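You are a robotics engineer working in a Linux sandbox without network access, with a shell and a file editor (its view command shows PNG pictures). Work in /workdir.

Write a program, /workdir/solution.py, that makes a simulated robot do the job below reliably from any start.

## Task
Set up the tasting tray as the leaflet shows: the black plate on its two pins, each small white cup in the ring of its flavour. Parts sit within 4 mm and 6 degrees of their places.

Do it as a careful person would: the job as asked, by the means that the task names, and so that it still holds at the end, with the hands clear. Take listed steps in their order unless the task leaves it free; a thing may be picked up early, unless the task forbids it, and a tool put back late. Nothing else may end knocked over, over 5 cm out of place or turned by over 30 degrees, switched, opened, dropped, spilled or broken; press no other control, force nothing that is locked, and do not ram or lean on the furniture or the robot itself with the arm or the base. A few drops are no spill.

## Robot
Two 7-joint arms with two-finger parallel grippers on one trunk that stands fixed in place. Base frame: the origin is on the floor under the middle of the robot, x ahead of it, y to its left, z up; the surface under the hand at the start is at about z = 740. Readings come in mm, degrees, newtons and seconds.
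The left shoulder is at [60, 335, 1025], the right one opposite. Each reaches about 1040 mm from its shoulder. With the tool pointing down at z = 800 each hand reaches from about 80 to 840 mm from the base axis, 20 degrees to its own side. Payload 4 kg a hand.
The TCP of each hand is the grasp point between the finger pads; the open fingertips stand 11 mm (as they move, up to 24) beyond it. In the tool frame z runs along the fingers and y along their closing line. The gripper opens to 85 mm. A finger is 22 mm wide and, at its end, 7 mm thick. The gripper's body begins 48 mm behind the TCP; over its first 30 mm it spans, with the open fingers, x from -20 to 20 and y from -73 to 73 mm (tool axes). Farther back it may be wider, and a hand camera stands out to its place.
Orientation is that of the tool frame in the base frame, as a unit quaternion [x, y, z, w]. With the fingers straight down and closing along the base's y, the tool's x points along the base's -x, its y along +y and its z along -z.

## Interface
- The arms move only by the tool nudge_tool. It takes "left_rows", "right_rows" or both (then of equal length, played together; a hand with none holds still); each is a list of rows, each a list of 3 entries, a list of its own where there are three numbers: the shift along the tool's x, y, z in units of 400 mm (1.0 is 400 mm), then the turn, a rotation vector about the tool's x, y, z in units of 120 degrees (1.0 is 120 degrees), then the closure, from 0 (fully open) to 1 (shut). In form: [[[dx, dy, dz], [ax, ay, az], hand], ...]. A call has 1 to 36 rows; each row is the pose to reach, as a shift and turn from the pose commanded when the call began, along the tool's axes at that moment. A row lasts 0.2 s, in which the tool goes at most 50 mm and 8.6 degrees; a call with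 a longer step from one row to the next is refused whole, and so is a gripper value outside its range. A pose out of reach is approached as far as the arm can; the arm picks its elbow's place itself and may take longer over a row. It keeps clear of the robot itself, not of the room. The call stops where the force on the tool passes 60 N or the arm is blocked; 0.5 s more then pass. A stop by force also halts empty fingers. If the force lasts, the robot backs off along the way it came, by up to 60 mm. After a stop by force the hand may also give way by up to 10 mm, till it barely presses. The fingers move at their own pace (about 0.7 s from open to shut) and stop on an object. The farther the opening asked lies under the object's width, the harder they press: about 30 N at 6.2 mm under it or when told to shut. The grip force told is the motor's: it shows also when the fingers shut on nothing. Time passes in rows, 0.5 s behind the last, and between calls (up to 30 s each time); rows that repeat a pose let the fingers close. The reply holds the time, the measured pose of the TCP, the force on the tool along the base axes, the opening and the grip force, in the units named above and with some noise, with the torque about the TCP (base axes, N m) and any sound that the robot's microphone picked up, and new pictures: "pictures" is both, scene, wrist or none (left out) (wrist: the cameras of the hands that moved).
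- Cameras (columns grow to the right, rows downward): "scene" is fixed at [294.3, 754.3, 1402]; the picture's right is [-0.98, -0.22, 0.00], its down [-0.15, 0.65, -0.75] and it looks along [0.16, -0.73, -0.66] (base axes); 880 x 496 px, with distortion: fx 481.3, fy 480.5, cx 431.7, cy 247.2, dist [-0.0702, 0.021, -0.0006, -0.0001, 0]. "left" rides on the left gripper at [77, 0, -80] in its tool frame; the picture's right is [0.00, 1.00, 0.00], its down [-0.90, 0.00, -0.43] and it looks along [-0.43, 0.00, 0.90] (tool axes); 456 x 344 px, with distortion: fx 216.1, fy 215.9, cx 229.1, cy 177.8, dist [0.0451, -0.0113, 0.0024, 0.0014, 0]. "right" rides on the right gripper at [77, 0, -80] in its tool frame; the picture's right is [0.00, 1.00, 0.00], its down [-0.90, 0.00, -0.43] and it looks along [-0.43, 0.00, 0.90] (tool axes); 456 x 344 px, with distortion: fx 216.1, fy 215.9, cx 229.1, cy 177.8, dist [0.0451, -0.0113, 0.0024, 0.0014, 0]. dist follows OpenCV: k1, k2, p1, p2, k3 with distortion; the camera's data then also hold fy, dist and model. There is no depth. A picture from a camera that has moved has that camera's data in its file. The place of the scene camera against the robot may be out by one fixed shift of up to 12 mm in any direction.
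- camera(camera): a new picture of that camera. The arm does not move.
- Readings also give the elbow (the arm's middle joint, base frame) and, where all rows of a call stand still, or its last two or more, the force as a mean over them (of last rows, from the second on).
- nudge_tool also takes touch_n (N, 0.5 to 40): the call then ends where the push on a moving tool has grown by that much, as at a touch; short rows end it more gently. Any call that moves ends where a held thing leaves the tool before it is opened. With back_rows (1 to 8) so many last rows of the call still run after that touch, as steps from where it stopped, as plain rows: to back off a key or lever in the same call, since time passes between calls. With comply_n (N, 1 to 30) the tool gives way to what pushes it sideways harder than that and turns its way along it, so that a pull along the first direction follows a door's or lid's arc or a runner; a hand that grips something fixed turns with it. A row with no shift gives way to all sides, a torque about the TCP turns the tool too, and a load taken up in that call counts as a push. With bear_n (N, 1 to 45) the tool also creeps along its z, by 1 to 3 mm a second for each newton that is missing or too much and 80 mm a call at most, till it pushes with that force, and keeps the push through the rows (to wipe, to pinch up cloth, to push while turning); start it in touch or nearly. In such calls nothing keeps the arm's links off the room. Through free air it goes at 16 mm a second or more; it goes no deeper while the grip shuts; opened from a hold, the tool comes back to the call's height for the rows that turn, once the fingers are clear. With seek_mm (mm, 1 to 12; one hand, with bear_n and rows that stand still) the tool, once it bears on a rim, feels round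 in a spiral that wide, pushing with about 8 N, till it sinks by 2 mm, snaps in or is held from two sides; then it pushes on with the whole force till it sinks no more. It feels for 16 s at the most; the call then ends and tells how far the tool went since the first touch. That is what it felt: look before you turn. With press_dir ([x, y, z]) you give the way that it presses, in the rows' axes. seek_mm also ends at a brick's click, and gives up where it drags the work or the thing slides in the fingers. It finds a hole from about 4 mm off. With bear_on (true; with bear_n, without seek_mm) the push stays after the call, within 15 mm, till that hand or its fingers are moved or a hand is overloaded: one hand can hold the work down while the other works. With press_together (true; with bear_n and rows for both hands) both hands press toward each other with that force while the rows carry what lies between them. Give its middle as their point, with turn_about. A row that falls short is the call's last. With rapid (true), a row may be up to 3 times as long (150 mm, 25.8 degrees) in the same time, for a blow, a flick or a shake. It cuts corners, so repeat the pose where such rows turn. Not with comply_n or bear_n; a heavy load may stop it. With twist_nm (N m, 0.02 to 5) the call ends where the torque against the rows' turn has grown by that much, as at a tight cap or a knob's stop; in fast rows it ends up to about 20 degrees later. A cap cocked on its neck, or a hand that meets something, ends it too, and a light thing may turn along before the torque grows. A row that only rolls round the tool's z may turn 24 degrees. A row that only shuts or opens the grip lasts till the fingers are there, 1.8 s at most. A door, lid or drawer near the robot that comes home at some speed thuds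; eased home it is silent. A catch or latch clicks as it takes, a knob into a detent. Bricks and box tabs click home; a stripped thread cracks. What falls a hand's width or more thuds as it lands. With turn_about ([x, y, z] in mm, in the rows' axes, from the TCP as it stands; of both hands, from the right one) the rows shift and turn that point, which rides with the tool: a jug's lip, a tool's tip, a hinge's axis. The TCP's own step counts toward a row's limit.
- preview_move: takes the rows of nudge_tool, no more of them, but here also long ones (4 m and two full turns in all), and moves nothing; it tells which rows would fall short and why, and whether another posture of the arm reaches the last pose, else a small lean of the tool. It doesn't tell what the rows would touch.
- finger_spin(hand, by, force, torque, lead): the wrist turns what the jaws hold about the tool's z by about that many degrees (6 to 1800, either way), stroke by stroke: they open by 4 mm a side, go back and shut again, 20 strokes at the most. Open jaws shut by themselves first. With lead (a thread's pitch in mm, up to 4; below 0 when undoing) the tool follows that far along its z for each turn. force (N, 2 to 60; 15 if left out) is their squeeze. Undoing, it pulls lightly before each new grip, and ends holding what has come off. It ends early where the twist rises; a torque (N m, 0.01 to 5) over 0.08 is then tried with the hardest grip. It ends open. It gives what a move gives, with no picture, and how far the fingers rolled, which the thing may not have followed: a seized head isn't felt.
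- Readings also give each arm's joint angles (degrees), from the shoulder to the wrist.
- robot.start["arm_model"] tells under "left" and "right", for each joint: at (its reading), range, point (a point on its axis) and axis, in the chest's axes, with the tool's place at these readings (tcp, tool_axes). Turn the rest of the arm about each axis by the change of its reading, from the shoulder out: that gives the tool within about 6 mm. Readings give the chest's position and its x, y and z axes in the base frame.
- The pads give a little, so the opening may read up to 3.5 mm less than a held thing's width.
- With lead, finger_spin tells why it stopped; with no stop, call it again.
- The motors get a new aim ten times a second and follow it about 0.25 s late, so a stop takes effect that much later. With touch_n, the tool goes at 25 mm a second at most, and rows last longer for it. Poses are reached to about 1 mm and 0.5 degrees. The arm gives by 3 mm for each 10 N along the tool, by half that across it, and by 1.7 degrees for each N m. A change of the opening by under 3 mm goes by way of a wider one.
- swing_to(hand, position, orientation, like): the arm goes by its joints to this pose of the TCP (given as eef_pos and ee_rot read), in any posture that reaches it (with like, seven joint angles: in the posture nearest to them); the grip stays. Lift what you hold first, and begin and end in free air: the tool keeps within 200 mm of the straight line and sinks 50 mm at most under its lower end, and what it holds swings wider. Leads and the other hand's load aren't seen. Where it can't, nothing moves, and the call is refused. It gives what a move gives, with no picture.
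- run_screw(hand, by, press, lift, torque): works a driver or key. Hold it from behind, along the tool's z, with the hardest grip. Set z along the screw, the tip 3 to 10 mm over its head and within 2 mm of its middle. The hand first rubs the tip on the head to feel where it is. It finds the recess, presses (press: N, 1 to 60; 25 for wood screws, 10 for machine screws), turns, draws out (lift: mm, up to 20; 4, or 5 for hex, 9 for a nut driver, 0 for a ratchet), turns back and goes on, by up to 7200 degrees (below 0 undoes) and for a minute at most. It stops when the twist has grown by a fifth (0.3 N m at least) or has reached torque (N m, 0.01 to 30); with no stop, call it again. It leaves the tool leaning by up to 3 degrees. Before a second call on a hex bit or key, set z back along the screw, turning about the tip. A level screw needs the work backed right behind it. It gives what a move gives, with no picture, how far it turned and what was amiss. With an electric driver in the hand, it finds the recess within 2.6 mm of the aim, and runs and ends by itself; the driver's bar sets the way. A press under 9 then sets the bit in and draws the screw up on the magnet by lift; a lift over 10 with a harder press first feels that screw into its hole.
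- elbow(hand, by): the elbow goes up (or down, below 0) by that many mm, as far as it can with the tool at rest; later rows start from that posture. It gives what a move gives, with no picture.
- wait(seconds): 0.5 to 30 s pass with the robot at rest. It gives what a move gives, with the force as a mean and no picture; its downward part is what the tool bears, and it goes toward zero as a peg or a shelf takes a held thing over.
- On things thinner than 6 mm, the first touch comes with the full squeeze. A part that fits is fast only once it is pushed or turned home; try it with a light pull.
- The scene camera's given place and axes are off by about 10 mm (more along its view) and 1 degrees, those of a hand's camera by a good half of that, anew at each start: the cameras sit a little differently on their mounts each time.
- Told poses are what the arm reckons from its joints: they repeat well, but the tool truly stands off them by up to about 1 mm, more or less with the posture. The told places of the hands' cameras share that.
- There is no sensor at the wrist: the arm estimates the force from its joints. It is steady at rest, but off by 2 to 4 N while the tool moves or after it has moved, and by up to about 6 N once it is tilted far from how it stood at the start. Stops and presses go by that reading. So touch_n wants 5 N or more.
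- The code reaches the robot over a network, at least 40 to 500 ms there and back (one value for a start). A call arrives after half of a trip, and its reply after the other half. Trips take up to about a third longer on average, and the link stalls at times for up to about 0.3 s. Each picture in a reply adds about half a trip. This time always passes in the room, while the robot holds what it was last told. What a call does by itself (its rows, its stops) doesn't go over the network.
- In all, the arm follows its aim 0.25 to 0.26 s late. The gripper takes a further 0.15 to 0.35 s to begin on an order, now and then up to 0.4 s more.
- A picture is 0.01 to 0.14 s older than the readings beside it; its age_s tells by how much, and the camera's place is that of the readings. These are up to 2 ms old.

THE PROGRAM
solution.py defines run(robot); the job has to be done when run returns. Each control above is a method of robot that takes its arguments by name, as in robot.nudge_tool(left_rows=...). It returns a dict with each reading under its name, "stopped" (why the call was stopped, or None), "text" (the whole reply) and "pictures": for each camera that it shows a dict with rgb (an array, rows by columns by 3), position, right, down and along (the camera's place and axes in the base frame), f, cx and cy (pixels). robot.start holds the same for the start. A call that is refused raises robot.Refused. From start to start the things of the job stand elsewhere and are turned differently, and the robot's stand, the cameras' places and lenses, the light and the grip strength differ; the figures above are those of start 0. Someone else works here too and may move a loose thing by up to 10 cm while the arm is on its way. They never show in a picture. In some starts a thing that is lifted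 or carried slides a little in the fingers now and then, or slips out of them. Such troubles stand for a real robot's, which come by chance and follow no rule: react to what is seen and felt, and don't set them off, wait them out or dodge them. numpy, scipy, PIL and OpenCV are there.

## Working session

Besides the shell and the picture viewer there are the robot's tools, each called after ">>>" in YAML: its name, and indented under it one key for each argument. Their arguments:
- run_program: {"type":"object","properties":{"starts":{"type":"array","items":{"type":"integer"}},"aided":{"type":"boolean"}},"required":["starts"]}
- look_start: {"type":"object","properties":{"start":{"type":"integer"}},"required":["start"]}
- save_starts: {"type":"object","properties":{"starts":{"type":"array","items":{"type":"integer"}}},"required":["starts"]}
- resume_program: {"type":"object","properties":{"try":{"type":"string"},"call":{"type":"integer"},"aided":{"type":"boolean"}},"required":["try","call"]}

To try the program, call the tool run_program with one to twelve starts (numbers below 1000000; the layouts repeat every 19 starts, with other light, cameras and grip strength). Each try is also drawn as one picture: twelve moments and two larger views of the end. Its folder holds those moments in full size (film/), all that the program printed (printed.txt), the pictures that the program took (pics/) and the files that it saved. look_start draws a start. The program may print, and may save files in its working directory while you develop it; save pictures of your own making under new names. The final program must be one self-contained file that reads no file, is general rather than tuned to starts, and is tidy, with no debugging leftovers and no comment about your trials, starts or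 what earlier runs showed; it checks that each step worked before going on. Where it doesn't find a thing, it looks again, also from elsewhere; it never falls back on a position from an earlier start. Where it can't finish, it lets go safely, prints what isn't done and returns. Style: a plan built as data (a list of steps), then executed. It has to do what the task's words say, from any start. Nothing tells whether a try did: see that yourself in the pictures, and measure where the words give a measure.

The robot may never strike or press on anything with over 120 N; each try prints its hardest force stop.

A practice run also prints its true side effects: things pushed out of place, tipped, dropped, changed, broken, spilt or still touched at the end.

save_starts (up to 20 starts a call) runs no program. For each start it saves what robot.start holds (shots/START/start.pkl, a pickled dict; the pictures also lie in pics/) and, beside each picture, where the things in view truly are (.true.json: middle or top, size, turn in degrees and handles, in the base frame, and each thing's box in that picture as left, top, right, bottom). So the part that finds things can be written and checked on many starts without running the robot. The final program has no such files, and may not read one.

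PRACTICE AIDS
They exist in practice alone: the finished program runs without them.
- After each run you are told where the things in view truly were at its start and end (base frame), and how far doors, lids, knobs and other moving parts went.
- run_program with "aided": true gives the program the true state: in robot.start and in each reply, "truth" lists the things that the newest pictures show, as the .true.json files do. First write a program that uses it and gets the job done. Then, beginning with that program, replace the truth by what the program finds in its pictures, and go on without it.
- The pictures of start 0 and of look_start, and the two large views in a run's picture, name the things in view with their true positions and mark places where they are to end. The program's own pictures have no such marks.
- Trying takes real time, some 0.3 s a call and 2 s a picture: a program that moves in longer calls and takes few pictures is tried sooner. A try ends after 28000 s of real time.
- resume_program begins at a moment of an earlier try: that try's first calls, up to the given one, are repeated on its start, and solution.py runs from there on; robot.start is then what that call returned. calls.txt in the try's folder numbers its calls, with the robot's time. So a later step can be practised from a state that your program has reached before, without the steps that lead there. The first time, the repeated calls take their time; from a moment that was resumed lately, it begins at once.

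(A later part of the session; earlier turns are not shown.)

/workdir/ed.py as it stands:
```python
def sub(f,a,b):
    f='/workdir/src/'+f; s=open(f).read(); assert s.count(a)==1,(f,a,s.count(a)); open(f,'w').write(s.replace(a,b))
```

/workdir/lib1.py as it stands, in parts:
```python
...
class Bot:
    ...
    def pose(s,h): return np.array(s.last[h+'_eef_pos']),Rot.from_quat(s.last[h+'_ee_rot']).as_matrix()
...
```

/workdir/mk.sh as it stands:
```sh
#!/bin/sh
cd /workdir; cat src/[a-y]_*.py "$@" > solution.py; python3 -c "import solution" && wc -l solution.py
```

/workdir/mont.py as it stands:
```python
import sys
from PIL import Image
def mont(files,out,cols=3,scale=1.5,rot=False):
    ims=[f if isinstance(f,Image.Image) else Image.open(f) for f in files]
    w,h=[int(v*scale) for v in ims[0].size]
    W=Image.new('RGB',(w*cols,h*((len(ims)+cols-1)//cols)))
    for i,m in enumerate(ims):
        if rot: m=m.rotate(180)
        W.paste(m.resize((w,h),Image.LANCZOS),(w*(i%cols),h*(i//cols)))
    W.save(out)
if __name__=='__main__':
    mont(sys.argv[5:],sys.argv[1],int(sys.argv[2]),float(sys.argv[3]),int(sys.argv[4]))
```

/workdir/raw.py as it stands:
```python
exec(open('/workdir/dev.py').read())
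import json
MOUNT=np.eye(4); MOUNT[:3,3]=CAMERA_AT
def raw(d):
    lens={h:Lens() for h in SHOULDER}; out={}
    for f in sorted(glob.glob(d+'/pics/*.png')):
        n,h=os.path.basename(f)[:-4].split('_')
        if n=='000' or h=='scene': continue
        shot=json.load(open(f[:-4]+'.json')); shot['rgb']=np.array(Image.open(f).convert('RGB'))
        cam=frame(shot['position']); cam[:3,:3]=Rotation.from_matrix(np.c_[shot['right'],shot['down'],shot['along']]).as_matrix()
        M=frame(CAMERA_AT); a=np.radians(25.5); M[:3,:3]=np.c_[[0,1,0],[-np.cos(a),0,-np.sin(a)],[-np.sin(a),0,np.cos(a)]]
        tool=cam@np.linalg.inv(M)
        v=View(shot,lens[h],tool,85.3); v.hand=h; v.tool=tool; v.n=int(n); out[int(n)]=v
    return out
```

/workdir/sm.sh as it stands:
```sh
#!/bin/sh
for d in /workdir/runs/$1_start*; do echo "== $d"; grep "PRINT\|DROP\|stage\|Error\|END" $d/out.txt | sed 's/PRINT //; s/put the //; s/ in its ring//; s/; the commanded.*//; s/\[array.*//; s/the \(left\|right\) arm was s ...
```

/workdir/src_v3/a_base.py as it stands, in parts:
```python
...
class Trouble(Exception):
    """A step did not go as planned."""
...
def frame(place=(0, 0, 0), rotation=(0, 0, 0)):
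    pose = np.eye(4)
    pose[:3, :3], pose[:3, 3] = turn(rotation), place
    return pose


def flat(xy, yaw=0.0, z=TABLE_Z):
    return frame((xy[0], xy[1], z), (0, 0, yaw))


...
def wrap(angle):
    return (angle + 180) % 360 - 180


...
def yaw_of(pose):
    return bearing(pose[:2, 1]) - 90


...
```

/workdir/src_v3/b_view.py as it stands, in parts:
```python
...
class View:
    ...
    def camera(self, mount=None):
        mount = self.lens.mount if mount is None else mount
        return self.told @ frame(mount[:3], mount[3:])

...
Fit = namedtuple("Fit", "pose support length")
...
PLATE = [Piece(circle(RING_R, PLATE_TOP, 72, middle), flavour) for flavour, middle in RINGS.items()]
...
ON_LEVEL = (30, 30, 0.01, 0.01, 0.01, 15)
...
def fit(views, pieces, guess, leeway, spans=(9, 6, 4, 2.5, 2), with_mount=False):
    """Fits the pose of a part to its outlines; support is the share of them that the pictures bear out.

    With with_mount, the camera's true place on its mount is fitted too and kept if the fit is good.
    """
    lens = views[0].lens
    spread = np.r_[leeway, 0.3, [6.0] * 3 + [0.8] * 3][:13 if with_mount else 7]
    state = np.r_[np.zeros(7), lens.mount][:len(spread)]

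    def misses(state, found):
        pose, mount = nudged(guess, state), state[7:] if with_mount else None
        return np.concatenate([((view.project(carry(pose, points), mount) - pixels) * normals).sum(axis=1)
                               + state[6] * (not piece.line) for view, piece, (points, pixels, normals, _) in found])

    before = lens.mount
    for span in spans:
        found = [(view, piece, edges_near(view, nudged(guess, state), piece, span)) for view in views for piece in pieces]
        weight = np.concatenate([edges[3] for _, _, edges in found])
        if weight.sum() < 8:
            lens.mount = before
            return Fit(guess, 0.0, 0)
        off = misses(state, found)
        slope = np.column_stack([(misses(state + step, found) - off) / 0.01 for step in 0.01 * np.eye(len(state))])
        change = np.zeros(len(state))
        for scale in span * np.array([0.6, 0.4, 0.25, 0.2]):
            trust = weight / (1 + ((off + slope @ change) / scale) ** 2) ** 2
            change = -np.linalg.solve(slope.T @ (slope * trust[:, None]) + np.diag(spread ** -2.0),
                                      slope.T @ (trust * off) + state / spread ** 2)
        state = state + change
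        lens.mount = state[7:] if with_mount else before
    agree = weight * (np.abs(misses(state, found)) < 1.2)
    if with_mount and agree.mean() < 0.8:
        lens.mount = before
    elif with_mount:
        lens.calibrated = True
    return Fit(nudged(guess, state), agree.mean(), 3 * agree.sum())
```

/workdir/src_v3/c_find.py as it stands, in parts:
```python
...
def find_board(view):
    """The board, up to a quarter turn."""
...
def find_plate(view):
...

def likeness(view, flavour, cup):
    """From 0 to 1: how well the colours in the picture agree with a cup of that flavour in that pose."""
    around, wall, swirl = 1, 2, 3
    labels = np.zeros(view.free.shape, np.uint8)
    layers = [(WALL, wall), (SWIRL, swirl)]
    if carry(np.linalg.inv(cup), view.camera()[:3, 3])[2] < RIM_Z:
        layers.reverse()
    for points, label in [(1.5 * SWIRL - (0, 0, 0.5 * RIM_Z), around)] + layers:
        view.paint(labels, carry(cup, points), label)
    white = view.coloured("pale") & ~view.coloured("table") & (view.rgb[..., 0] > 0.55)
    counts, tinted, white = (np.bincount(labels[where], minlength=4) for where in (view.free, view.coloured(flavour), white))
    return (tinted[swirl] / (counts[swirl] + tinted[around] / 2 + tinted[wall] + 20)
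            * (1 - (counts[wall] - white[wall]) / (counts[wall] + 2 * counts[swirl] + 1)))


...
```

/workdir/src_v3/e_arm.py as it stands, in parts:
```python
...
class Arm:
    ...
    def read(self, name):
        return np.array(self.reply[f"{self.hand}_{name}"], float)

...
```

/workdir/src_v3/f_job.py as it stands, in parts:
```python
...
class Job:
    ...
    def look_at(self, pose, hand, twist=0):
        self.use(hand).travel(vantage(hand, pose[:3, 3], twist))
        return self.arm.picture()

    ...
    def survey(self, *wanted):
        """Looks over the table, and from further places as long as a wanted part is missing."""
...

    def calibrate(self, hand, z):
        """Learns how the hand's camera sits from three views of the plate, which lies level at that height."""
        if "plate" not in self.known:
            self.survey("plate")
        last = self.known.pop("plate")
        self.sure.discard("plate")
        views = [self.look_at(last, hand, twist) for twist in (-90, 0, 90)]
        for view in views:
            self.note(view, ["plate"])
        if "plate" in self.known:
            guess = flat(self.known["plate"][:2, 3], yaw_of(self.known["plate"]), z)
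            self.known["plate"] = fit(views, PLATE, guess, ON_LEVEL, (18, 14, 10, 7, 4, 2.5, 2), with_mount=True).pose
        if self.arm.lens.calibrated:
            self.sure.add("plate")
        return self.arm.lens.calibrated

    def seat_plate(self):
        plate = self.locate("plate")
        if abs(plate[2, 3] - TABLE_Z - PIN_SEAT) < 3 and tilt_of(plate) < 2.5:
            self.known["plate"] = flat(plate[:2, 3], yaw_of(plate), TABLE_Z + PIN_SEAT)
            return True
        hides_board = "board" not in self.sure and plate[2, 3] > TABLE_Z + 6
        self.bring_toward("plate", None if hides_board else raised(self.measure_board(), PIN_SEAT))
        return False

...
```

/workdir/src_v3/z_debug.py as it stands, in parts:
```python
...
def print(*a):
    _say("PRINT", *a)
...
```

```bash
cd /workdir && python3 - <<'E'
from ed import sub
sub('b_view.py','''    With with_mount, the camera's true place on its mount is fitted too and kept if the fit is good.
''','''    With with_mount, the camera's place on its mount is fitted too.
''')
sub('b_view.py','''    before = lens.mount
    for span in spans:''','''    for span in spans:''')
sub('b_view.py','''            lens.mount = before
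            return Fit(guess, 0.0, 0)''','''            return Fit(guess, 0.0, 0)''')
sub('b_view.py','''        lens.mount = state[7:] if with_mount else before
''','''        if with_mount:
            lens.mount = state[7:]
''')
sub('b_view.py','''    if with_mount and agree.mean() < 0.8:
        lens.mount = before
    elif with_mount:
        lens.calibrated = True
''','')
sub('c_find.py','''def likeness(view, flavour, cup):''','''def calibrate_on_plate(views, z):
    """Finds the camera's place on its mount that makes the views agree on a level plate at that height.

    Returns the plate's pose.
    """
    lens, plates = views[0].lens, [find_plate(view) for view in views]
    if not all(plates):
        raise Trouble("the plate is not in view")
    slope = np.vstack([np.c_[np.eye(3, 2), -view.told[:3, :3]] for view in views])
    places = np.concatenate([plate.pose[:3, 3] - (0, 0, z) for plate in plates])
    x, y, *shift = np.linalg.lstsq(slope, places, rcond=None)[0]
    lens.mount = np.r_[shift, 0, 0, 0]
    plate = fit(views, PLATE, flat((x, y), yaw_of(plates[0].pose), z), ON_LEVEL, (9, 7, 5, 4, 2.5, 2), with_mount=True)
    if plate.support < 0.8 or np.linalg.norm(lens.mount[:3]) > 35:
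        lens.mount = np.zeros(6)
        raise Trouble("the views of the plate do not agree")
    lens.calibrated = True
    return plate.pose


def likeness(view, flavour, cup):''')
s=open('src/f_job.py').read()
a=s.index('    def calibrate(self, hand, z):'); b=s.index('    def seat_plate(self):')
s=s[:a]+'''    def calibrate(self, hand, z):
        """Learns how the hand's camera sits from three views of the plate, which lies level at that height."""
        if "plate" not in self.known:
            self.survey("plate")
        last = self.known.pop("plate")
        self.sure.discard("plate")
        self.known["plate"] = calibrate_on_plate([self.look_at(last, hand, twist) for twist in (-90, 0, 90)], z)
        self.sure.add("plate")
        return True

'''+s[b:]
open('src/f_job.py','w').write(s)
E
cat src/z_debug.py; cat > t.py <<'E'
exec(open('raw.py').read())
from multiprocessing import Pool
def one(d):
    V=raw(d); out=[]
    ks=sorted(V)
    for h,z in (('left',740),('right',780)):
        for i in range(len(ks)-2):
            vs=[V[k] for k in ks[i:i+3]]
            if all(v.hand==h for v in vs) and all(abs(abs(wrap(yaw_of(a.tool)-yaw_of(b.tool)))-90)<20 for a,b in zip(vs,vs[1:])):
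                try:
                    p=calibrate_on_plate(vs,z); out.append(f"{d[-3:]} {h} {p[:2,3]} {yaw_of(p):.1f} {vs[0].lens.mount}"); break
                except Trouble as e: out.append(f"{d[-3:]} {h} {ks[i]} {e}")
    return '\n'.join(out)
with Pool(4) as p:
    for o in p.map(one,sorted(glob.glob('runs/059_*'))): print(o)
E
nproc; time python3 t.py
```

```text
# ======== practice hooks
import pickle, time as _time, traceback, builtins
np.set_printoptions(precision=1, suppress=True, linewidth=200)
_LOG, _OUT, _J = [], open("out.txt", "w"), {}
_NAMES = {'board': 'wooden tasting board', 'plate': 'black ring plate', **{k: 'small white %s cup' % k for k in RINGS}}
def _say(*a):
    _OUT.write(" ".join(str(x) for x in a) + "\n"); _OUT.flush()
def print(*a):
    _say("PRINT", *a)
def _p(T): return "%s y%.0f t%.1f" % (T[:3, 3], wrap(yaw_of(T)), tilt_of(T))
_calls = [0]
def _picture(self):
    r = self.robot.camera(camera=self.hand); _calls[0] += 1
    shot = r["pictures"][self.hand]
    tag = [f.name for f in traceback.extract_stack()][-3:-1]
    truth = {t['name']: t for t in (r.get('truth') or [])}
    _J['truth'] = truth
    _LOG.append(dict(tag="/".join(tag), hand=self.hand, pic=shot, truth=truth, mount=self.lens.mount, known=dict(_J['job'].known),
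                     read={k: v for k, v in self.reply.items() if k not in ('pictures', 'arm_model', 'truth')}))
    _say(" pic", len(_LOG) - 1, "/".join(tag), self.hand[0], "T%.0f" % self.reply['time'])
    return View(shot, self.lens, self.tool, float(self.read("opening")))
Arm.picture = _picture
def _err(name, pose):
    t = _J.get('truth', {}).get(_NAMES[name])
    if not t: return ""
    h = {'board': 27, 'plate': 21}.get(name, 41)
    return "err %s yaw %.1f truetilt %s" % (carry(pose, (0, 0, h)) - t['centre'], wrap(yaw_of(pose) - t['yaw']) * (name not in RINGS), t.get('tilt'))
def _wrap(owner, name, show):
    old = owner[name] if isinstance(owner, dict) else getattr(owner, name)
    def new(*a, **k):
        r = old(*a, **k)
        s = show(r, *a, **k)
        if s: _say("  ", name, s)
        return r
    owner.__setitem__(name, new) if isinstance(owner, dict) else setattr(owner, name, new)
def _f(r, name): return "%s none" % name if r is None else "%s s%.2f l%d %s %s" % (name[:5], r.support, r.length, _p(r.pose), _err(name, r.pose))
_wrap(globals(), 'find_cup', lambda r, v, n, p: r and _f(r, n))
_wrap(globals(), 'best_push', lambda r, k, n: r and 'stage PUSH %s %s -> %s' % (r.hand, _p(r.start), _p(r.end)))
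_wrap(globals(), 'find_plate', lambda r, v: r and _f(r, 'plate'))
_wrap(globals(), 'find_board', lambda r, v: r and _f(r, 'board'))
_wrap(globals(), 'follow', lambda r, v, n, p: _f(r, n) + (r and " d%.1f" % apart(r.pose, p) or ""))
_wrap(globals(), 'find_held', lambda r, v, n, e, t, o: _f(r, n) + " op%.1f f%.1f" % (o, _J['job'].arm.read('grasp_force')) + (r and " moved %s top %s" % (r.pose[:3, 3] - e[:3, 3], carry(np.linalg.inv(t) @ r.pose, (0, 0, RIM_Z if n in RINGS else KNOB_TOP))) or ""))
_wrap(Job, 'check_seat', lambda r, j, n, v, s: "shift %s yaw %.2f" % (r[:3, 3] - s[:3, 3], wrap(yaw_of(r) - yaw_of(s))))
_wrap(Job, 'measure_board', lambda r, j: _p(r) + _err('board', r))
_wrap(Arm, 'lower', lambda r, a, g: "left %.1f side %.1f %s F%s" % (r, apart(a.tool, g), str(a.reply['stopped'])[:50], a.read('wrist_force')))
_wrap(Arm, 'grip', lambda r, a, o: o < 60 and "ask %.1f is %.1f f%.1f %s" % (o, a.read('opening'), a.read('grasp_force'), a.reply['stopped']))
_give = Job.give
def _g(j, n, held, t):
    _say("TRIP", n, t.hold, t.take.opening, "final" if t.final else "stage", "cost %.1f+%.1f" % (t.take.cost, t.give.cost), _p(t.take.tool), "->", _p(t.give.tool))
    return _give(j, n, held, t)
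Job.give = _g
_play = Arm.play
def _pl(a, poses, last=None, **k):
    r = _play(a, poses, last, **k)
    if k.get('touch_n') == 0.5: _say("   dip", len(poses), "%.1f/%.1f" % (a.read('opening'), a.read('grasp_force')), "" if r else "NOSTOP")
    return r
Arm.play = _pl
_wrap(Arm, 'pinch', lambda r, a, o: "ask %.1f is %.1f f%.1f" % (o, a.read('opening'), a.read('grasp_force')))
_init = Job.__init__
def _i(j, r): _init(j, r); _J['job'] = j
Job.__init__ = _i
_run = run
def run(robot):
    t = _time.process_time()
    try:
        _run(robot)
    except Exception:
        _say(traceback.format_exc()); raise
    finally:
        _say("END cpu %.0f" % (_time.process_time() - t), [a.lens.mount for a in _J['job'].arms.values()])
        pickle.dump(_LOG, open("log.pkl", "wb"))
2
310 left [519.73 530.39] -128.3 [ 3.56  2.62 -7.61  0.25  0.29  0.18]
310 right [583.83 168.52] -92.2 [-2.3   3.71 -5.48  0.17 -0.01 -0.39]
311 left [562.97 426.86] -78.6 [-0.3   4.44 -7.41  0.12  0.06 -0.15]
311 right [464.78 125.13] 84.5 [ 3.24 -0.31  1.31  0.26 -0.59 -0.27]
312 left [567.96 506.17] -230.9 [ 0.01  5.06 -2.98  0.28 -0.33 -0.55]
312 right [581.01 223.57] -251.5 [  2.62   1.4  -11.71  -0.57  -0.11  -0.03]
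313 left [532.72 526.91] -46.0 [-1.15 -1.71  5.65  0.11 -0.29 -0.08]
313 right [462.97 255.13] 3.4 [-3.93  3.87  8.59 -0.28 -0.29  0.14]
314 left [481.97 390.54] -137.5 [ 1.44  2.81  1.83 -0.31  0.41 -0.67]
314 right [611.09 112.35] -100.2 [ 4.42 -3.82 -1.38  0.96 -0.35 -0.16]
315 left [511.92 356.68] -70.2 [ 0.03  0.74 12.48 -0.07  0.29 -0.8 ]
315 right [668.61  63.4 ] -89.0 [ 0.24 -5.84 -4.4  -0.29  0.02  0.17]
316 left [594.25 613.91] 2.2 [ 2.02  1.66 12.38  0.19  0.14  0.05]
316 right [570.56 221.13] 84.5 [ 1.21  3.53 -2.   -0.12  0.19 -0.17]
317 left [445.66 335.17] -176.9 [-0.98 -8.65 -3.2  -0.67 -0.61  0.05]
317 right [413.61  57.47] -185.3 [-0.8   5.06 -0.89  0.41 -0.09 -0.08]
318 left [447.26 572.62] 12.0 [-2.43 -4.22  1.43 -0.01 -0.79 -0.25]
318 right [553.07 272.49] -215.6 [ 2.52  5.77 -3.5  -0.13 -0.01 -0.35]
319 left [553.24 384.77] -84.7 [-5.49  6.3   1.42  0.35  0.17 -0.32]
319 right [453.31  70.22] -176.0 [-10.26   7.99  10.5   -0.49  -0.49  -0.12]
320 left [714.28 531.74] -16.1 [-3.52 -6.08  2.15  0.2  -0.06 -0.24]
320 right [578.09 211.44] -231.3 [ 2.72  0.21 -6.64 -0.13  0.36  0.  ]
321 left [464.3  455.44] -69.6 [ 4.45 -1.76  7.42 -0.24  0.02 -0.03]
321 right [550.04 159.54] -90.6 [-2.74  4.94 -0.01  0.08  0.09  0.28]
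real	0m26.837s
user	0m46.358s
sys	0m6.620s
```

```bash
cd /workdir && cat > t2.py <<'E'
exec(open('raw.py').read())
from multiprocessing import Pool
cv2.setNumThreads(1)
def one(d):
    V=raw(d); out=[]; ks=sorted(V); cal={}
    for h,z in (('left',740),('right',780)):
        for i in range(len(ks)-2):
            vs=[V[k] for k in ks[i:i+3]]
            if all(v.hand==h for v in vs) and all(abs(abs(wrap(yaw_of(a.tool)-yaw_of(b.tool)))-90)<20 for a,b in zip(vs,vs[1:])):
                calibrate_on_plate(vs,z); cal[h]=(vs,z,vs[0].lens.mount.copy()); break
    true={k:V[k].camera() for k in ks}
    for err in ([0,0,0,0,0,0],[0,0,20,0,0,0],[0,0,-20,0,0,0],[14,14,0,1,-1,1],[-14,14,12,1,1,-1]):
        for k in ks:
            V[k].told=true[k]@np.linalg.inv(frame(err[:3],err[3:])); V[k].lens.mount=np.zeros(6)
        b=[find_board(V[k]) for k in ks[:4]]; p=[find_plate(V[k]) for k in ks[2:4]]
        s=' '.join('%.2f'%f.support if f else '-' for f in b)+' | '+' '.join('%.2f'%f.support if f else '-' for f in p)
        for h,(vs,z,m) in cal.items():
            try: calibrate_on_plate(vs,z); s+=' | %.1f %.2f'%(np.linalg.norm(vs[0].lens.mount[:3]-err[:3]),np.linalg.norm(vs[0].lens.mount[3:]-err[3:]))
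            except Trouble as e: s+=' | '+str(e)
        out.append(f"{d[-3:]} {err[:3]} {s}")
    return '\n'.join(out)
with Pool(2) as p:
    for o in p.map(one,sorted(glob.glob('runs/059_*'))): print(o)
E
time python3 t2.py
```

```text
310 [0, 0, 0] 1.00 0.96 0.97 0.96 | 1.00 1.00 | 0.1 0.10 | 0.0 0.25
310 [0, 0, 20] - 0.77 0.73 0.79 | 1.00 1.00 | 0.1 0.10 | 0.1 0.24
310 [0, 0, -20] - - 0.97 0.78 | 1.00 1.00 | 0.3 0.12 | 0.1 0.25
310 [14, 14, 0] 0.98 0.81 0.95 0.96 | 1.00 1.00 | 1.1 1.11 | 0.4 1.02
310 [-14, 14, 12] - 0.98 0.94 0.84 | 1.00 1.00 | 1.0 1.27 | 0.5 0.54
311 [0, 0, 0] 0.74 - 0.96 1.00 | 1.00 1.00 | 0.1 0.04 | 0.3 0.14
311 [0, 0, 20] 0.73 - 0.73 - | 1.00 1.00 | 0.1 0.02 | 0.3 0.14
311 [0, 0, -20] 0.96 - 0.97 - | 1.00 1.00 | 0.2 0.07 | 0.3 0.14
311 [14, 14, 0] 0.72 - 0.96 1.00 | 1.00 1.00 | 0.6 0.15 | 0.7 1.32
311 [-14, 14, 12] 0.99 - 0.73 0.89 | 1.00 1.00 | 0.3 0.09 | 0.9 1.05
312 [0, 0, 0] 1.00 0.89 0.97 0.99 | 1.00 1.00 | 0.6 0.17 | 0.2 0.05
312 [0, 0, 20] 0.83 - 0.98 0.92 | 1.00 1.00 | 0.4 0.11 | 0.3 0.07
312 [0, 0, -20] 0.84 - 0.98 0.96 | 1.00 1.00 | 0.8 0.21 | 0.1 0.02
312 [14, 14, 0] 0.85 0.89 0.95 0.98 | 1.00 1.00 | 0.4 0.09 | 1.1 0.78
312 [-14, 14, 12] 1.00 0.78 0.96 1.00 | 1.00 1.00 | 0.3 0.09 | 0.8 0.55
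313 [0, 0, 0] 1.00 - 0.98 0.91 | 1.00 1.00 | 0.0 0.01 | 0.0 0.14
313 [0, 0, 20] - - 0.97 0.91 | 1.00 1.00 | 0.1 0.02 | 0.1 0.15
313 [0, 0, -20] - - 0.99 - | 1.00 1.00 | 0.1 0.03 | 0.1 0.14
313 [14, 14, 0] 1.00 - 0.96 0.97 | 1.00 1.00 | 0.5 1.20 | 0.5 0.74
313 [-14, 14, 12] - - 0.98 0.92 | 1.00 1.00 | 0.7 1.21 | 0.6 1.05
314 [0, 0, 0] 0.73 0.91 0.96 0.81 | 1.00 1.00 | 0.1 0.04 | 0.2 0.06
314 [0, 0, 20] 0.72 0.78 0.78 0.81 | 1.00 1.00 | 0.1 0.03 | 0.1 0.06
314 [0, 0, -20] 0.98 - 0.83 0.70 | 1.00 1.00 | 0.1 0.04 | 0.2 0.07
314 [14, 14, 0] 0.71 0.76 0.94 0.86 | 1.00 1.00 | 0.2 0.04 | 0.4 0.82
314 [-14, 14, 12] 0.82 0.76 0.88 0.78 | 1.00 1.00 | 0.2 0.05 | 0.6 0.71
315 [0, 0, 0] 0.96 0.95 0.99 0.78 | 1.00 1.00 | 0.3 0.12 | 0.1 0.11
315 [0, 0, 20] 0.91 0.74 0.99 0.74 | 1.00 1.00 | 0.2 0.10 | 0.2 0.11
315 [0, 0, -20] - 0.95 0.99 - | 1.00 1.00 | 0.4 0.14 | 0.1 0.10
315 [14, 14, 0] - 0.73 1.00 0.78 | 1.00 1.00 | 0.2 0.08 | 0.6 0.73
315 [-14, 14, 12] 0.96 0.81 1.00 - | 1.00 1.00 | 0.6 0.16 | 0.7 0.95
316 [0, 0, 0] 0.94 0.94 0.97 0.97 | 1.00 1.00 | 0.2 0.04 | 0.0 0.10
316 [0, 0, 20] - - 0.97 0.95 | 1.00 1.00 | 0.0 0.02 | 0.1 0.11
316 [0, 0, -20] - - 0.98 - | 1.00 1.00 | 0.3 0.07 | 0.1 0.09
316 [14, 14, 0] 0.94 0.96 0.96 0.96 | 1.00 1.00 | 0.7 1.17 | 0.9 0.85
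316 [-14, 14, 12] - - 0.97 0.92 | 1.00 1.00 | 0.5 1.19 | 0.7 0.56
317 [0, 0, 0] 0.98 1.00 0.84 - | 1.00 1.00 | 0.3 0.07 | 0.1 0.05
317 [0, 0, 20] 0.97 - 0.84 - | 1.00 1.00 | 0.3 0.08 | 0.1 0.05
317 [0, 0, -20] 0.93 - - - | 1.00 1.00 | 0.3 0.07 | 0.2 0.07
317 [14, 14, 0] 0.88 - 0.89 - | 1.00 1.00 | 0.3 0.07 | 0.3 1.18
317 [-14, 14, 12] 0.88 - 0.82 - | 1.00 1.00 | 1.1 0.27 | 0.4 1.07
318 [0, 0, 0] - - 0.99 0.96 | 1.00 - | 0.3 0.08 | 0.0 0.11
318 [0, 0, 20] - - 0.99 0.88 | 1.00 - | 0.4 0.11 | 0.1 0.13
318 [0, 0, -20] - - 0.98 - | 1.00 - | 0.2 0.07 | 0.1 0.10
318 [14, 14, 0] - - 0.97 1.00 | 1.00 - | 1.1 1.29 | 0.6 0.65
318 [-14, 14, 12] - - 1.00 0.99 | 1.00 - | 1.7 1.19 | 0.5 0.38
319 [0, 0, 0] 0.79 0.99 0.82 - | 1.00 1.00 | 0.1 0.02 | 0.1 0.02
319 [0, 0, 20] 0.79 - 0.78 - | 1.00 1.00 | 0.1 0.01 | 0.0 0.01
319 [0, 0, -20] 0.96 - 0.96 - | 1.00 1.00 | 0.1 0.03 | 0.2 0.05
319 [14, 14, 0] 0.73 0.85 0.93 - | 1.00 1.00 | 0.5 0.12 | 0.4 1.15
319 [-14, 14, 12] 0.77 - 0.79 - | 1.00 1.00 | 0.1 0.03 | 0.8 1.21
320 [0, 0, 0] 0.92 0.83 0.98 0.84 | 1.00 1.00 | 0.0 0.00 | 0.0 0.04
320 [0, 0, 20] 0.83 0.84 0.97 - | 1.00 1.00 | 0.1 0.02 | 0.1 0.04
320 [0, 0, -20] 0.85 - 0.97 0.83 | 1.00 1.00 | 0.1 0.03 | 0.1 0.03
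320 [14, 14, 0] 0.91 - 0.85 0.99 | 1.00 1.00 | 0.1 0.03 | 0.7 0.63
320 [-14, 14, 12] 0.84 0.97 0.74 0.73 | 1.00 1.00 | 0.8 0.29 | 0.6 0.51
321 [0, 0, 0] 0.95 0.77 0.97 0.97 | 1.00 1.00 | 0.1 0.02 | 0.1 0.18
321 [0, 0, 20] - 0.88 0.75 0.86 | 1.00 1.00 | 0.0 0.01 | 0.1 0.19
321 [0, 0, -20] - - 0.96 - | 1.00 1.00 | 0.1 0.03 | 0.2 0.19
321 [14, 14, 0] 0.99 0.75 0.94 0.97 | 1.00 1.00 | 0.3 0.09 | 0.7 0.76
321 [-14, 14, 12] 0.94 0.82 0.77 0.87 | 1.00 1.00 | 0.1 0.03 | 0.6 1.14
real	3m15.790s
user	5m37.981s
sys	0m39.308s
```

```bash
cd /workdir && ./mk.sh src/z_debug.py
```

```text
1238 solution.py
```

>>> run_program:
  starts: [319,310,314,315,321]
  aided: true

```text
start 319: the program ran to its end; ended at 360 s after 149 calls; force stops 0; side effects: none; picture: runs/060_start319/film.png
truly, at the start (base frame, mm): wooden tasting board middle [453.0, 70.0, 767.0], turned -175.0 degrees; black ring plate middle [553.0, 385.0, 761.0], turned -85.0 degrees; small white chocolate cup middle [646.0, -100.0, 779.0], turned -163.0 degrees; small white strawberry cup middle [515.0, -137.0, 780.0], turned 77.0 degrees; small white green tea cup middle [640.0, 96.0, 781.0], turned 162.0 degrees; small white mango cup middle [680.0, 185.0, 782.0], turned -86.0 degrees; leaflet middle [846.0, 61.0, 873.0], turned -95.0 degrees; spoon carton middle [870.0, -310.0, 770.0], turned -96.0 degrees
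truly, at the end (base frame, mm): wooden tasting board middle [453.0, 70.0, 767.0], turned -175.0 degrees; black ring plate middle [454.0, 70.0, 801.0], turned -175.0 degrees; small white chocolate cup middle [509.0, 24.0, 795.0], turned -81.0 degrees; small white strawberry cup middle [408.0, 15.0, 796.0], turned 153.0 degrees; small white green tea cup middle [501.0, 125.0, 797.0], turned 32.0 degrees; small white mango cup middle [399.0, 116.0, 798.0], turned -66.0 degrees; black draw lever middle [554.0, -810.0, 812.0], turned -90.0 degrees

start 310: the program ran to its end; ended at 357 s after 185 calls; force stops 0; side effects: none; picture: runs/060_start310/film.png
truly, at the start (base frame, mm): wooden tasting board middle [583.0, 168.0, 767.0], turned -92.0 degrees; black ring plate middle [519.0, 531.0, 761.0], turned -128.0 degrees; small white chocolate cup middle [493.0, -14.0, 779.0], turned 146.0 degrees; small white strawberry cup middle [700.0, -220.0, 780.0], turned -112.0 degrees; small white green tea cup middle [355.0, -94.0, 781.0], turned -53.0 degrees; small white mango cup middle [534.0, -134.0, 782.0], turned -97.0 degrees; leaflet middle [836.0, 122.0, 873.0], turned -83.0 degrees
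truly, at the end (base frame, mm): wooden tasting board middle [583.0, 168.0, 767.0], turned -92.0 degrees; black ring plate middle [583.0, 168.0, 801.0], turned -92.0 degrees; small white chocolate cup middle [634.0, 217.0, 795.0], turned -139.0 degrees; small white strawberry cup middle [630.0, 116.0, 796.0], turned 21.0 degrees; small white green tea cup middle [536.0, 220.0, 797.0], turned -21.0 degrees; small white mango cup middle [531.0, 121.0, 798.0], turned -62.0 degrees; black draw lever middle [554.0, -760.0, 812.0], turned -90.0 degrees; steel draw valve middle [490.0, -760.0, 770.0], turned -90.0 degrees; cream draw lever middle [554.0, -820.0, 812.0], turned -90.0 degrees

start 314: the program ran to its end; ended at 344 s after 175 calls; force stops 0; side effects: none; picture: runs/060_start314/film.png
truly, at the start (base frame, mm): wooden tasting board middle [610.0, 114.0, 767.0], turned -100.0 degrees; black ring plate middle [483.0, 392.0, 761.0], turned -138.0 degrees; small white chocolate cup middle [514.0, -99.0, 779.0], turned 71.0 degrees; small white strawberry cup middle [439.0, -202.0, 780.0], turned -135.0 degrees; small white green tea cup middle [692.0, -381.0, 781.0], turned -33.0 degrees; small white mango cup middle [650.0, -239.0, 782.0], turned -105.0 degrees; leaflet middle [907.0, 54.0, 873.0], turned -92.0 degrees
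truly, at the end (base frame, mm): wooden tasting board middle [610.0, 114.0, 767.0], turned -100.0 degrees; black ring plate middle [610.0, 113.0, 801.0], turned -100.0 degrees; small white chocolate cup middle [668.0, 156.0, 795.0], turned 139.0 degrees; small white strawberry cup middle [650.0, 55.0, 796.0], turned -90.0 degrees; small white green tea cup middle [568.0, 171.0, 797.0], turned -41.0 degrees; small white mango cup middle [551.0, 73.0, 798.0], turned -105.0 degrees

start 315: the program ran to its end; ended at 475 s after 229 calls; force stops 0; side effects: none; picture: runs/060_start315/film.png
truly, at the start (base frame, mm): wooden tasting board middle [667.0, 64.0, 767.0], turned -89.0 degrees; black ring plate middle [511.0, 357.0, 761.0], turned -71.0 degrees; small white chocolate cup middle [470.0, -29.0, 779.0], turned -49.0 degrees; small white strawberry cup middle [563.0, -145.0, 780.0], turned -96.0 degrees; small white green tea cup middle [402.0, -249.0, 781.0], turned 20.0 degrees; small white mango cup middle [747.0, -263.0, 782.0], turned -24.0 degrees
truly, at the end (base frame, mm): wooden tasting board middle [667.0, 64.0, 767.0], turned -89.0 degrees; black ring plate middle [668.0, 64.0, 801.0], turned -89.0 degrees; small white chocolate cup middle [717.0, 115.0, 795.0], turned 15.0 degrees; small white green tea cup middle [617.0, 113.0, 797.0], turned 26.0 degrees

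start 321: the program ran to its end; ended at 437 s after 202 calls; force stops 0; side effects: none; picture: runs/060_start321/film.png
truly, at the start (base frame, mm): wooden tasting board middle [550.0, 160.0, 767.0], turned -90.0 degrees; black ring plate middle [464.0, 455.0, 761.0], turned -70.0 degrees; small white chocolate cup middle [603.0, -3.0, 779.0], turned 69.0 degrees; small white strawberry cup middle [641.0, -238.0, 780.0], turned 142.0 degrees; small white green tea cup middle [570.0, -110.0, 781.0], turned -132.0 degrees; small white mango cup middle [366.0, 99.0, 782.0], turned -51.0 degrees; leaflet middle [856.0, 188.0, 873.0], turned -90.0 degrees
truly, at the end (base frame, mm): wooden tasting board middle [550.0, 160.0, 767.0], turned -90.0 degrees; black ring plate middle [550.0, 160.0, 801.0], turned -90.0 degrees; small white chocolate cup middle [600.0, 210.0, 795.0], turned 167.0 degrees; small white strawberry cup middle [601.0, 110.0, 796.0], turned -139.0 degrees; small white green tea cup middle [501.0, 210.0, 797.0], turned -113.0 degrees; small white mango cup middle [501.0, 110.0, 798.0], turned 4.0 degrees; black draw lever middle [554.0, -760.0, 812.0], turned -90.0 degrees; steel draw valve middle [490.0, -760.0, 770.0], turned -90.0 degrees; cream draw lever middle [554.0, -820.0, 812.0], turned -90.0 degrees
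```

```bash
cd /workdir && ./sm.sh 060; for s in 310 314 315 321; do echo "== $s"; grep "pinch\|TRIP\|PRINT" runs/060_start$s/out.txt | cut -c1-120; done; echo; grep -n -A60 "TRIP mango" runs/060_start315/out.txt | grep -v " pic \|find_plate\|choco\|straw\|green" | cut -c1-190 | head -70
```

```text
== /workdir/runs/060_start310
      1 strawberry cup: it has moved
      1 strawberry cup: stopped in row 8 (right hand): the held thing left the tool
      1 The tray is set.
      1 END cpu 76 
== /workdir/runs/060_start314
      1 plate on its pins: it has moved
      1 The tray is set.
      1 END cpu 63 
== /workdir/runs/060_start315
      1 plate on its pins: stopped in row 11 (left hand): the held thing left the tool
      1 green tea cup: stopped in row 12 (left hand): the held thing left the tool
      1 mango cup: stopped in row 10 (right hand): the held thing left the tool
      1 The tray is set.
      1 END cpu 88 
== /workdir/runs/060_start319
      1 The tray is set.
      1 END cpu 71 
== /workdir/runs/060_start321
      1 mango cup: it has moved
      1 mango cup: stopped in row 7 (left hand): the held thing left the tool
      1 The tray is set.
      1 END cpu 74 
== 310
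TRIP plate ('left', 0, 270) 76.0 final cost 1.0+1.1 [519.7 530.2 774. ] y142 t180.0 -> [583.4 167.3 814. ] y178 t180.0
   pinch ask 51.5 is 54.3 f10.7
TRIP chocolate ('left', 0) 76.0 final cost 0.6+2.0 [492.9 -12.7 786.5] y119 t180.0 -> [635.3 217.3 811. ] y-167 t180.0
PRINT put the strawberry cup in its ring: it has moved
   pinch ask 49.7 is 52.4 f9.2
TRIP strawberry ('right', 20) 76.0 final cost 3.2+6.6 [ 653.1 -154.3  787. ] y-178 t160.0 -> [631.6 120.1 813.4] y-92 t1
PRINT put the strawberry cup in its ring: the right arm was stopped: stopped in row 8 (right hand): the held thing left 
   pinch ask 49.7 is 52.4 f7.5
TRIP strawberry ('left', 10) 76.0 final cost 2.4+5.1 [ 648.  -118.1  786.6] y146 t170.0 -> [631.6 118.8 812.6] y-92 t170
   pinch ask 49.7 is 52.9 f9.9
TRIP green tea ('left', 0) 76.0 final cost 0.5+1.8 [354.9 -94.1 786.5] y130 t180.0 -> [535.3 221.1 811. ] y163 t180.0
   pinch ask 49.7 is 52.4 f9.3
TRIP mango ('left', 10) 76.0 final cost 1.2+6.0 [ 535.6 -134.   786.6] y142 t170.0 -> [533.  121.1 812.6] y178 t170.0
PRINT The tray is set.
== 314
PRINT put the plate on its pins: it has moved
TRIP plate ('left', 0, 270) 76.0 final cost 1.5+1.3 [518.5 433.8 773.7] y131 t179.9 -> [608.9 113.1 814. ] y170 t180.0
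   pinch ask 51.5 is 54.4 f12.5
TRIP chocolate ('left', 10) 76.0 final cost 1.1+1.9 [ 515.8 -101.4  786.6] y112 t170.0 -> [670.4 152.8 812.6] y-175 t170
   pinch ask 49.7 is 51.8 f9.4
TRIP strawberry ('left', 10) 76.0 final cost 1.1+4.1 [ 441.1 -203.5  786.6] y124 t170.0 -> [652.5  54.  812.6] y170 t170
   pinch ask 49.7 is 52.6 f11.5
TRIP green tea ('right', 20) 76.0 final cost 2.6+6.7 [ 696.1 -382.1  787. ] y179 t160.0 -> [573.3 170.  813.4] y170 t160
   pinch ask 49.7 is 52.6 f9.0
TRIP mango ('right', 10) 76.0 final cost 1.0+6.1 [ 652.  -239.7  786.6] y-176 t170.0 -> [554.2  72.2 812.6] y-175 t170.0
PRINT The tray is set.
== 315
TRIP plate ('left', 0, 270) 76.0 final cost 0.6+2.3 [511.7 356.5 774. ] y-161 t180.0 -> [667.8  62.6 814. ] y-179 t180.0
PRINT put the plate on its pins: the left arm was stopped: stopped in row 11 (left hand): the held thing left the tool; 
TRIP plate ('left', 10, 270) 76.0 final cost 1.6+1.9 [563.4 246.  784.5] y-169 t168.6 -> [669.2  62.6 814.1] y-179 t170.
   pinch ask 51.5 is 55.3 f12.3
TRIP chocolate ('left', 10) 76.0 final cost 1.1+2.6 [472.6 -29.9 786.6] y132 t170.0 -> [718.9 115.  812.6] y-164 t170.0
   pinch ask 49.7 is 52.4 f7.9
TRIP strawberry ('left', 10) 76.0 final cost 1.5+7.4 [ 565.2 -146.4  786.6] y135 t170.0 -> [721.   14.  812.6] y151 t170
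   pinch ask 49.7 is 52.4 f8.8
TRIP green tea ('left', 0) 76.0 final cost 1.7+2.0 [ 403.1 -248.4  786.5] y115 t180.0 -> [617.6 112.4 811. ] y166 t180.0
PRINT put the green tea cup in its ring: the left arm was stopped: stopped in row 12 (left hand): the held thing left th
   pinch ask 49.7 is 52.4 f10.9
TRIP green tea ('left', 0) 76.0 final cost 1.5+2.0 [520.7 -53.9 786.5] y-179 t180.0 -> [617.6 112.4 811. ] y166 t180.0
   pinch ask 49.7 is 52.0 f8.2
TRIP mango ('right', 10) 76.0 final cost 1.4+5.6 [ 749.  -262.9  786.6] y-177 t170.0 -> [621.1  12.9 812.6] y-164 t170.0
PRINT put the mango cup in its ring: the right arm was stopped: stopped in row 10 (right hand): the held thing left the 
   pinch ask 49.7 is 52.4 f7.8
TRIP mango ('right', 10) 76.0 final cost 1.7+5.6 [ 704.6 -176.2  786.6] y-165 t170.0 -> [621.1  12.9 812.6] y-164 t170.0
PRINT The tray is set.
== 321
TRIP plate ('left', 0, 270) 76.0 final cost 0.6+1.1 [464.  455.4 774. ] y-160 t180.0 -> [550.  160.2 814. ] y180 t180.0
   pinch ask 51.5 is 55.3 f6.3
TRIP chocolate ('left', 0) 76.0 final cost 1.4+1.9 [602.9  -3.6 786.5] y91 t180.0 -> [600.9 208.9 811. ] y-166 t180.0
   pinch ask 49.7 is 52.4 f5.7
TRIP strawberry ('right', 10) 76.0 final cost 1.0+4.4 [ 642.  -237.6  786.6] y-171 t170.0 -> [599.3 110.3 812.6] y-91 t1
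   pinch ask 49.7 is 53.2 f6.5
TRIP green tea ('left', 0) 76.0 final cost 1.7+1.8 [ 568.9 -110.9  786.5] y143 t180.0 -> [500.9 210.5 811. ] y164 t180.0
PRINT put the mango cup in its ring: it has moved
   pinch ask 49.7 is 53.2 f5.9
TRIP mango ('left', 0) 76.0 final cost 0.6+5.3 [338.6   3.8 786.5] y131 t180.0 -> [499.3 110.5 811. ] y89 t180.0
PRINT put the mango cup in its ring: the left arm was stopped: stopped in row 7 (left hand): the held thing left the too
   pinch ask 49.7 is 52.8 f6.5
TRIP mango ('right', 0) 76.0 final cost 0.8+5.4 [417.6  59.  786.5] y-157 t180.0 -> [499.3 110.5 811. ] y-91 t180.0
PRINT The tray is set.

172:TRIP mango ('right', 10) 76.0 final cost 1.4+5.6 [ 749.  -262.9  786.6] y-177 t170.0 -> [621.1  12.9 812.6] y-164 t170.0
174-   find_held mango s0.58 l263 [ 749.3 -263.7  836.1] y-177 t0.0 err [ 2.3 -0.7  2.1] yaw -0.0 truetilt 0 op52.0 f7.5 moved [ 1.7 -0.8  2.8] top [  1.5   1.1 -10.7]
175-PRINT put the mango cup in its ring: the right arm was stopped: stopped in row 10 (right hand): the held thing left the tool; the commanded pose is now the measured one
177-   follow plate s1.00 l150 [668.1  63.9 780. ] y-89 t0.0 err [ 0.1 -0.1  0. ] yaw 0.3 truetilt 0 d0.7
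178-   find_cup mango s0.80 l255 [ 702.8 -175.7  740. ] y-2 t0.0 err [ 0.8  0.3 -1. ] yaw 0.0 truetilt 0
180-   follow plate s1.00 l252 [668.7  63.7 780. ] y-89 t0.0 err [ 0.7 -0.3  0. ] yaw 0.2 truetilt 0 d0.2
181-   find_cup mango s0.78 l342 [ 703.3 -176.6  740. ] y-15 t0.0 err [ 1.3 -0.6 -1. ] yaw 0.0 truetilt 0
183-   follow mango s0.75 l318 [ 702.8 -177.   740.2] y-165 t0.0 err [ 0.8 -1.  -0.8] yaw -0.0 truetilt 0 d0.7
184-   lower left 0.5 side 0.2 None F[-0.1 -1.1  0.2]
186-   follow mango s0.54 l186 [ 702.8 -177.3  740.2] y-165 t0.0 err [ 0.8 -1.3 -0.8] yaw -0.0 truetilt 0 d0.3
187-   dip 1 52.7/6.5 
188-   pinch ask 49.7 is 52.4 f7.8
189:TRIP mango ('right', 10) 76.0 final cost 1.7+5.6 [ 704.6 -176.2  786.6] y-165 t170.0 -> [621.1  12.9 812.6] y-164 t170.0
191-   find_held mango s0.56 l237 [ 704.5 -178.2  835.3] y-165 t0.0 err [ 1.5 -1.2  1.3] yaw -0.0 truetilt 0 op52.4 f8.7 moved [ 1.4 -1.   1.5] top [ 1.1  1.1 -8.9]
193-   find_held mango s0.58 l229 [606.3   8.9 833.7] y-164 t0.3 err [ 1.3 -0.3  0.7] yaw -0.0 truetilt 0 op52.4 f8.2 moved [0.4 0.1 0.3] top [ 1.6  1.  -9.1]
194-   follow plate s1.00 l438 [668.9  63.7 780. ] y-89 t0.0 err [ 0.9 -0.3 -0. ] yaw 0.2 truetilt 0 d0.2
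195-   check_seat shift [ 0.2  0.1 -0. ] yaw -0.00
197-   find_held mango s0.55 l239 [619.6  12.2 795.5] y-164 t0.4 err [ 1.8 -0.6  1.5] yaw -0.0 truetilt 0 op52.4 f8.2 moved [-0.3  0.1  0.3] top [ 1.4  0.9 -9.5]
198-   lower left 0.1 side 0.3 None F[ 1.3 -0.3 -0.4]
200-   follow plate s1.00 l216 [668.7  63.8 780. ] y-89 t0.0 err [ 0.7 -0.2 -0. ] yaw 0.2 truetilt 0 d0.2
202-   find_cup mango s0.79 l372 [619.5  12.5 757. ] y-1 t0.0 err [ 1.5 -0.5 -0. ] yaw 0.0 truetilt 0
207-   find_cup mango s0.62 l252 [619.6  12.3 757. ] y-0 t0.0 err [ 1.6 -0.7  0. ] yaw 0.0 truetilt 0
213-   find_cup mango s0.69 l312 [619.5  12.3 757. ] y3 t0.0 err [ 1.5 -0.7  0. ] yaw 0.0 truetilt 0
215-   follow plate s1.00 l228 [668.9  63.7 780. ] y-89 t0.0 err [ 0.9 -0.3  0. ] yaw 0.3 truetilt 0 d0.2
219-   find_cup mango s0.68 l249 [619.6  12.4 757. ] y3 t0.0 err [ 1.6 -0.6  0. ] yaw 0.0 truetilt 0
221-   follow plate s1.00 l264 [668.8  63.7 780. ] y-89 t0.0 err [ 0.8 -0.3 -0. ] yaw 0.2 truetilt 0 d0.0
224-   find_cup mango s0.67 l273 [619.6  12.3 757. ] y-0 t0.0 err [ 1.6 -0.7  0. ] yaw 0.0 truetilt 0
226-   follow plate s1.00 l246 [668.8  63.7 780. ] y-89 t0.0 err [ 0.8 -0.3  0. ] yaw 0.2 truetilt 0 d0.1
228-   find_cup mango s0.78 l372 [619.6  12.4 757. ] y3 t0.0 err [ 1.6 -0.6 -0. ] yaw 0.0 truetilt 0
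229-PRINT The tray is set.
230-END cpu 88 [array([ 0.3,  1. , 12.8,  0. ,  0.2, -0.2]), array([ 0.2, -5.9, -4.5, -0.3,  0. ,  0.1])]
```

```bash
cd /workdir && Q=runs/059_start314/pics; ls $Q/*.png | tail -26 | xargs -n1 basename | tr '\n' ' '; python3 mont.py o.png 4 1.0 0 $(ls $Q/*.png | tail -22 | head -16)
```

```text
153_right.png 160_left.png 163_right.png 166_right.png 169_right.png 174_right.png 176_right.png 180_right.png 182_right.png 194_right.png 196_right.png 199_right.png 202_left.png 204_left.png 208_right.png 211_right.png 214_right.png 220_right.png 222_right.png 225_right.png 230_right.png 233_right.png 235_right.png 237_right.png 241_left.png 243_left.png 
```

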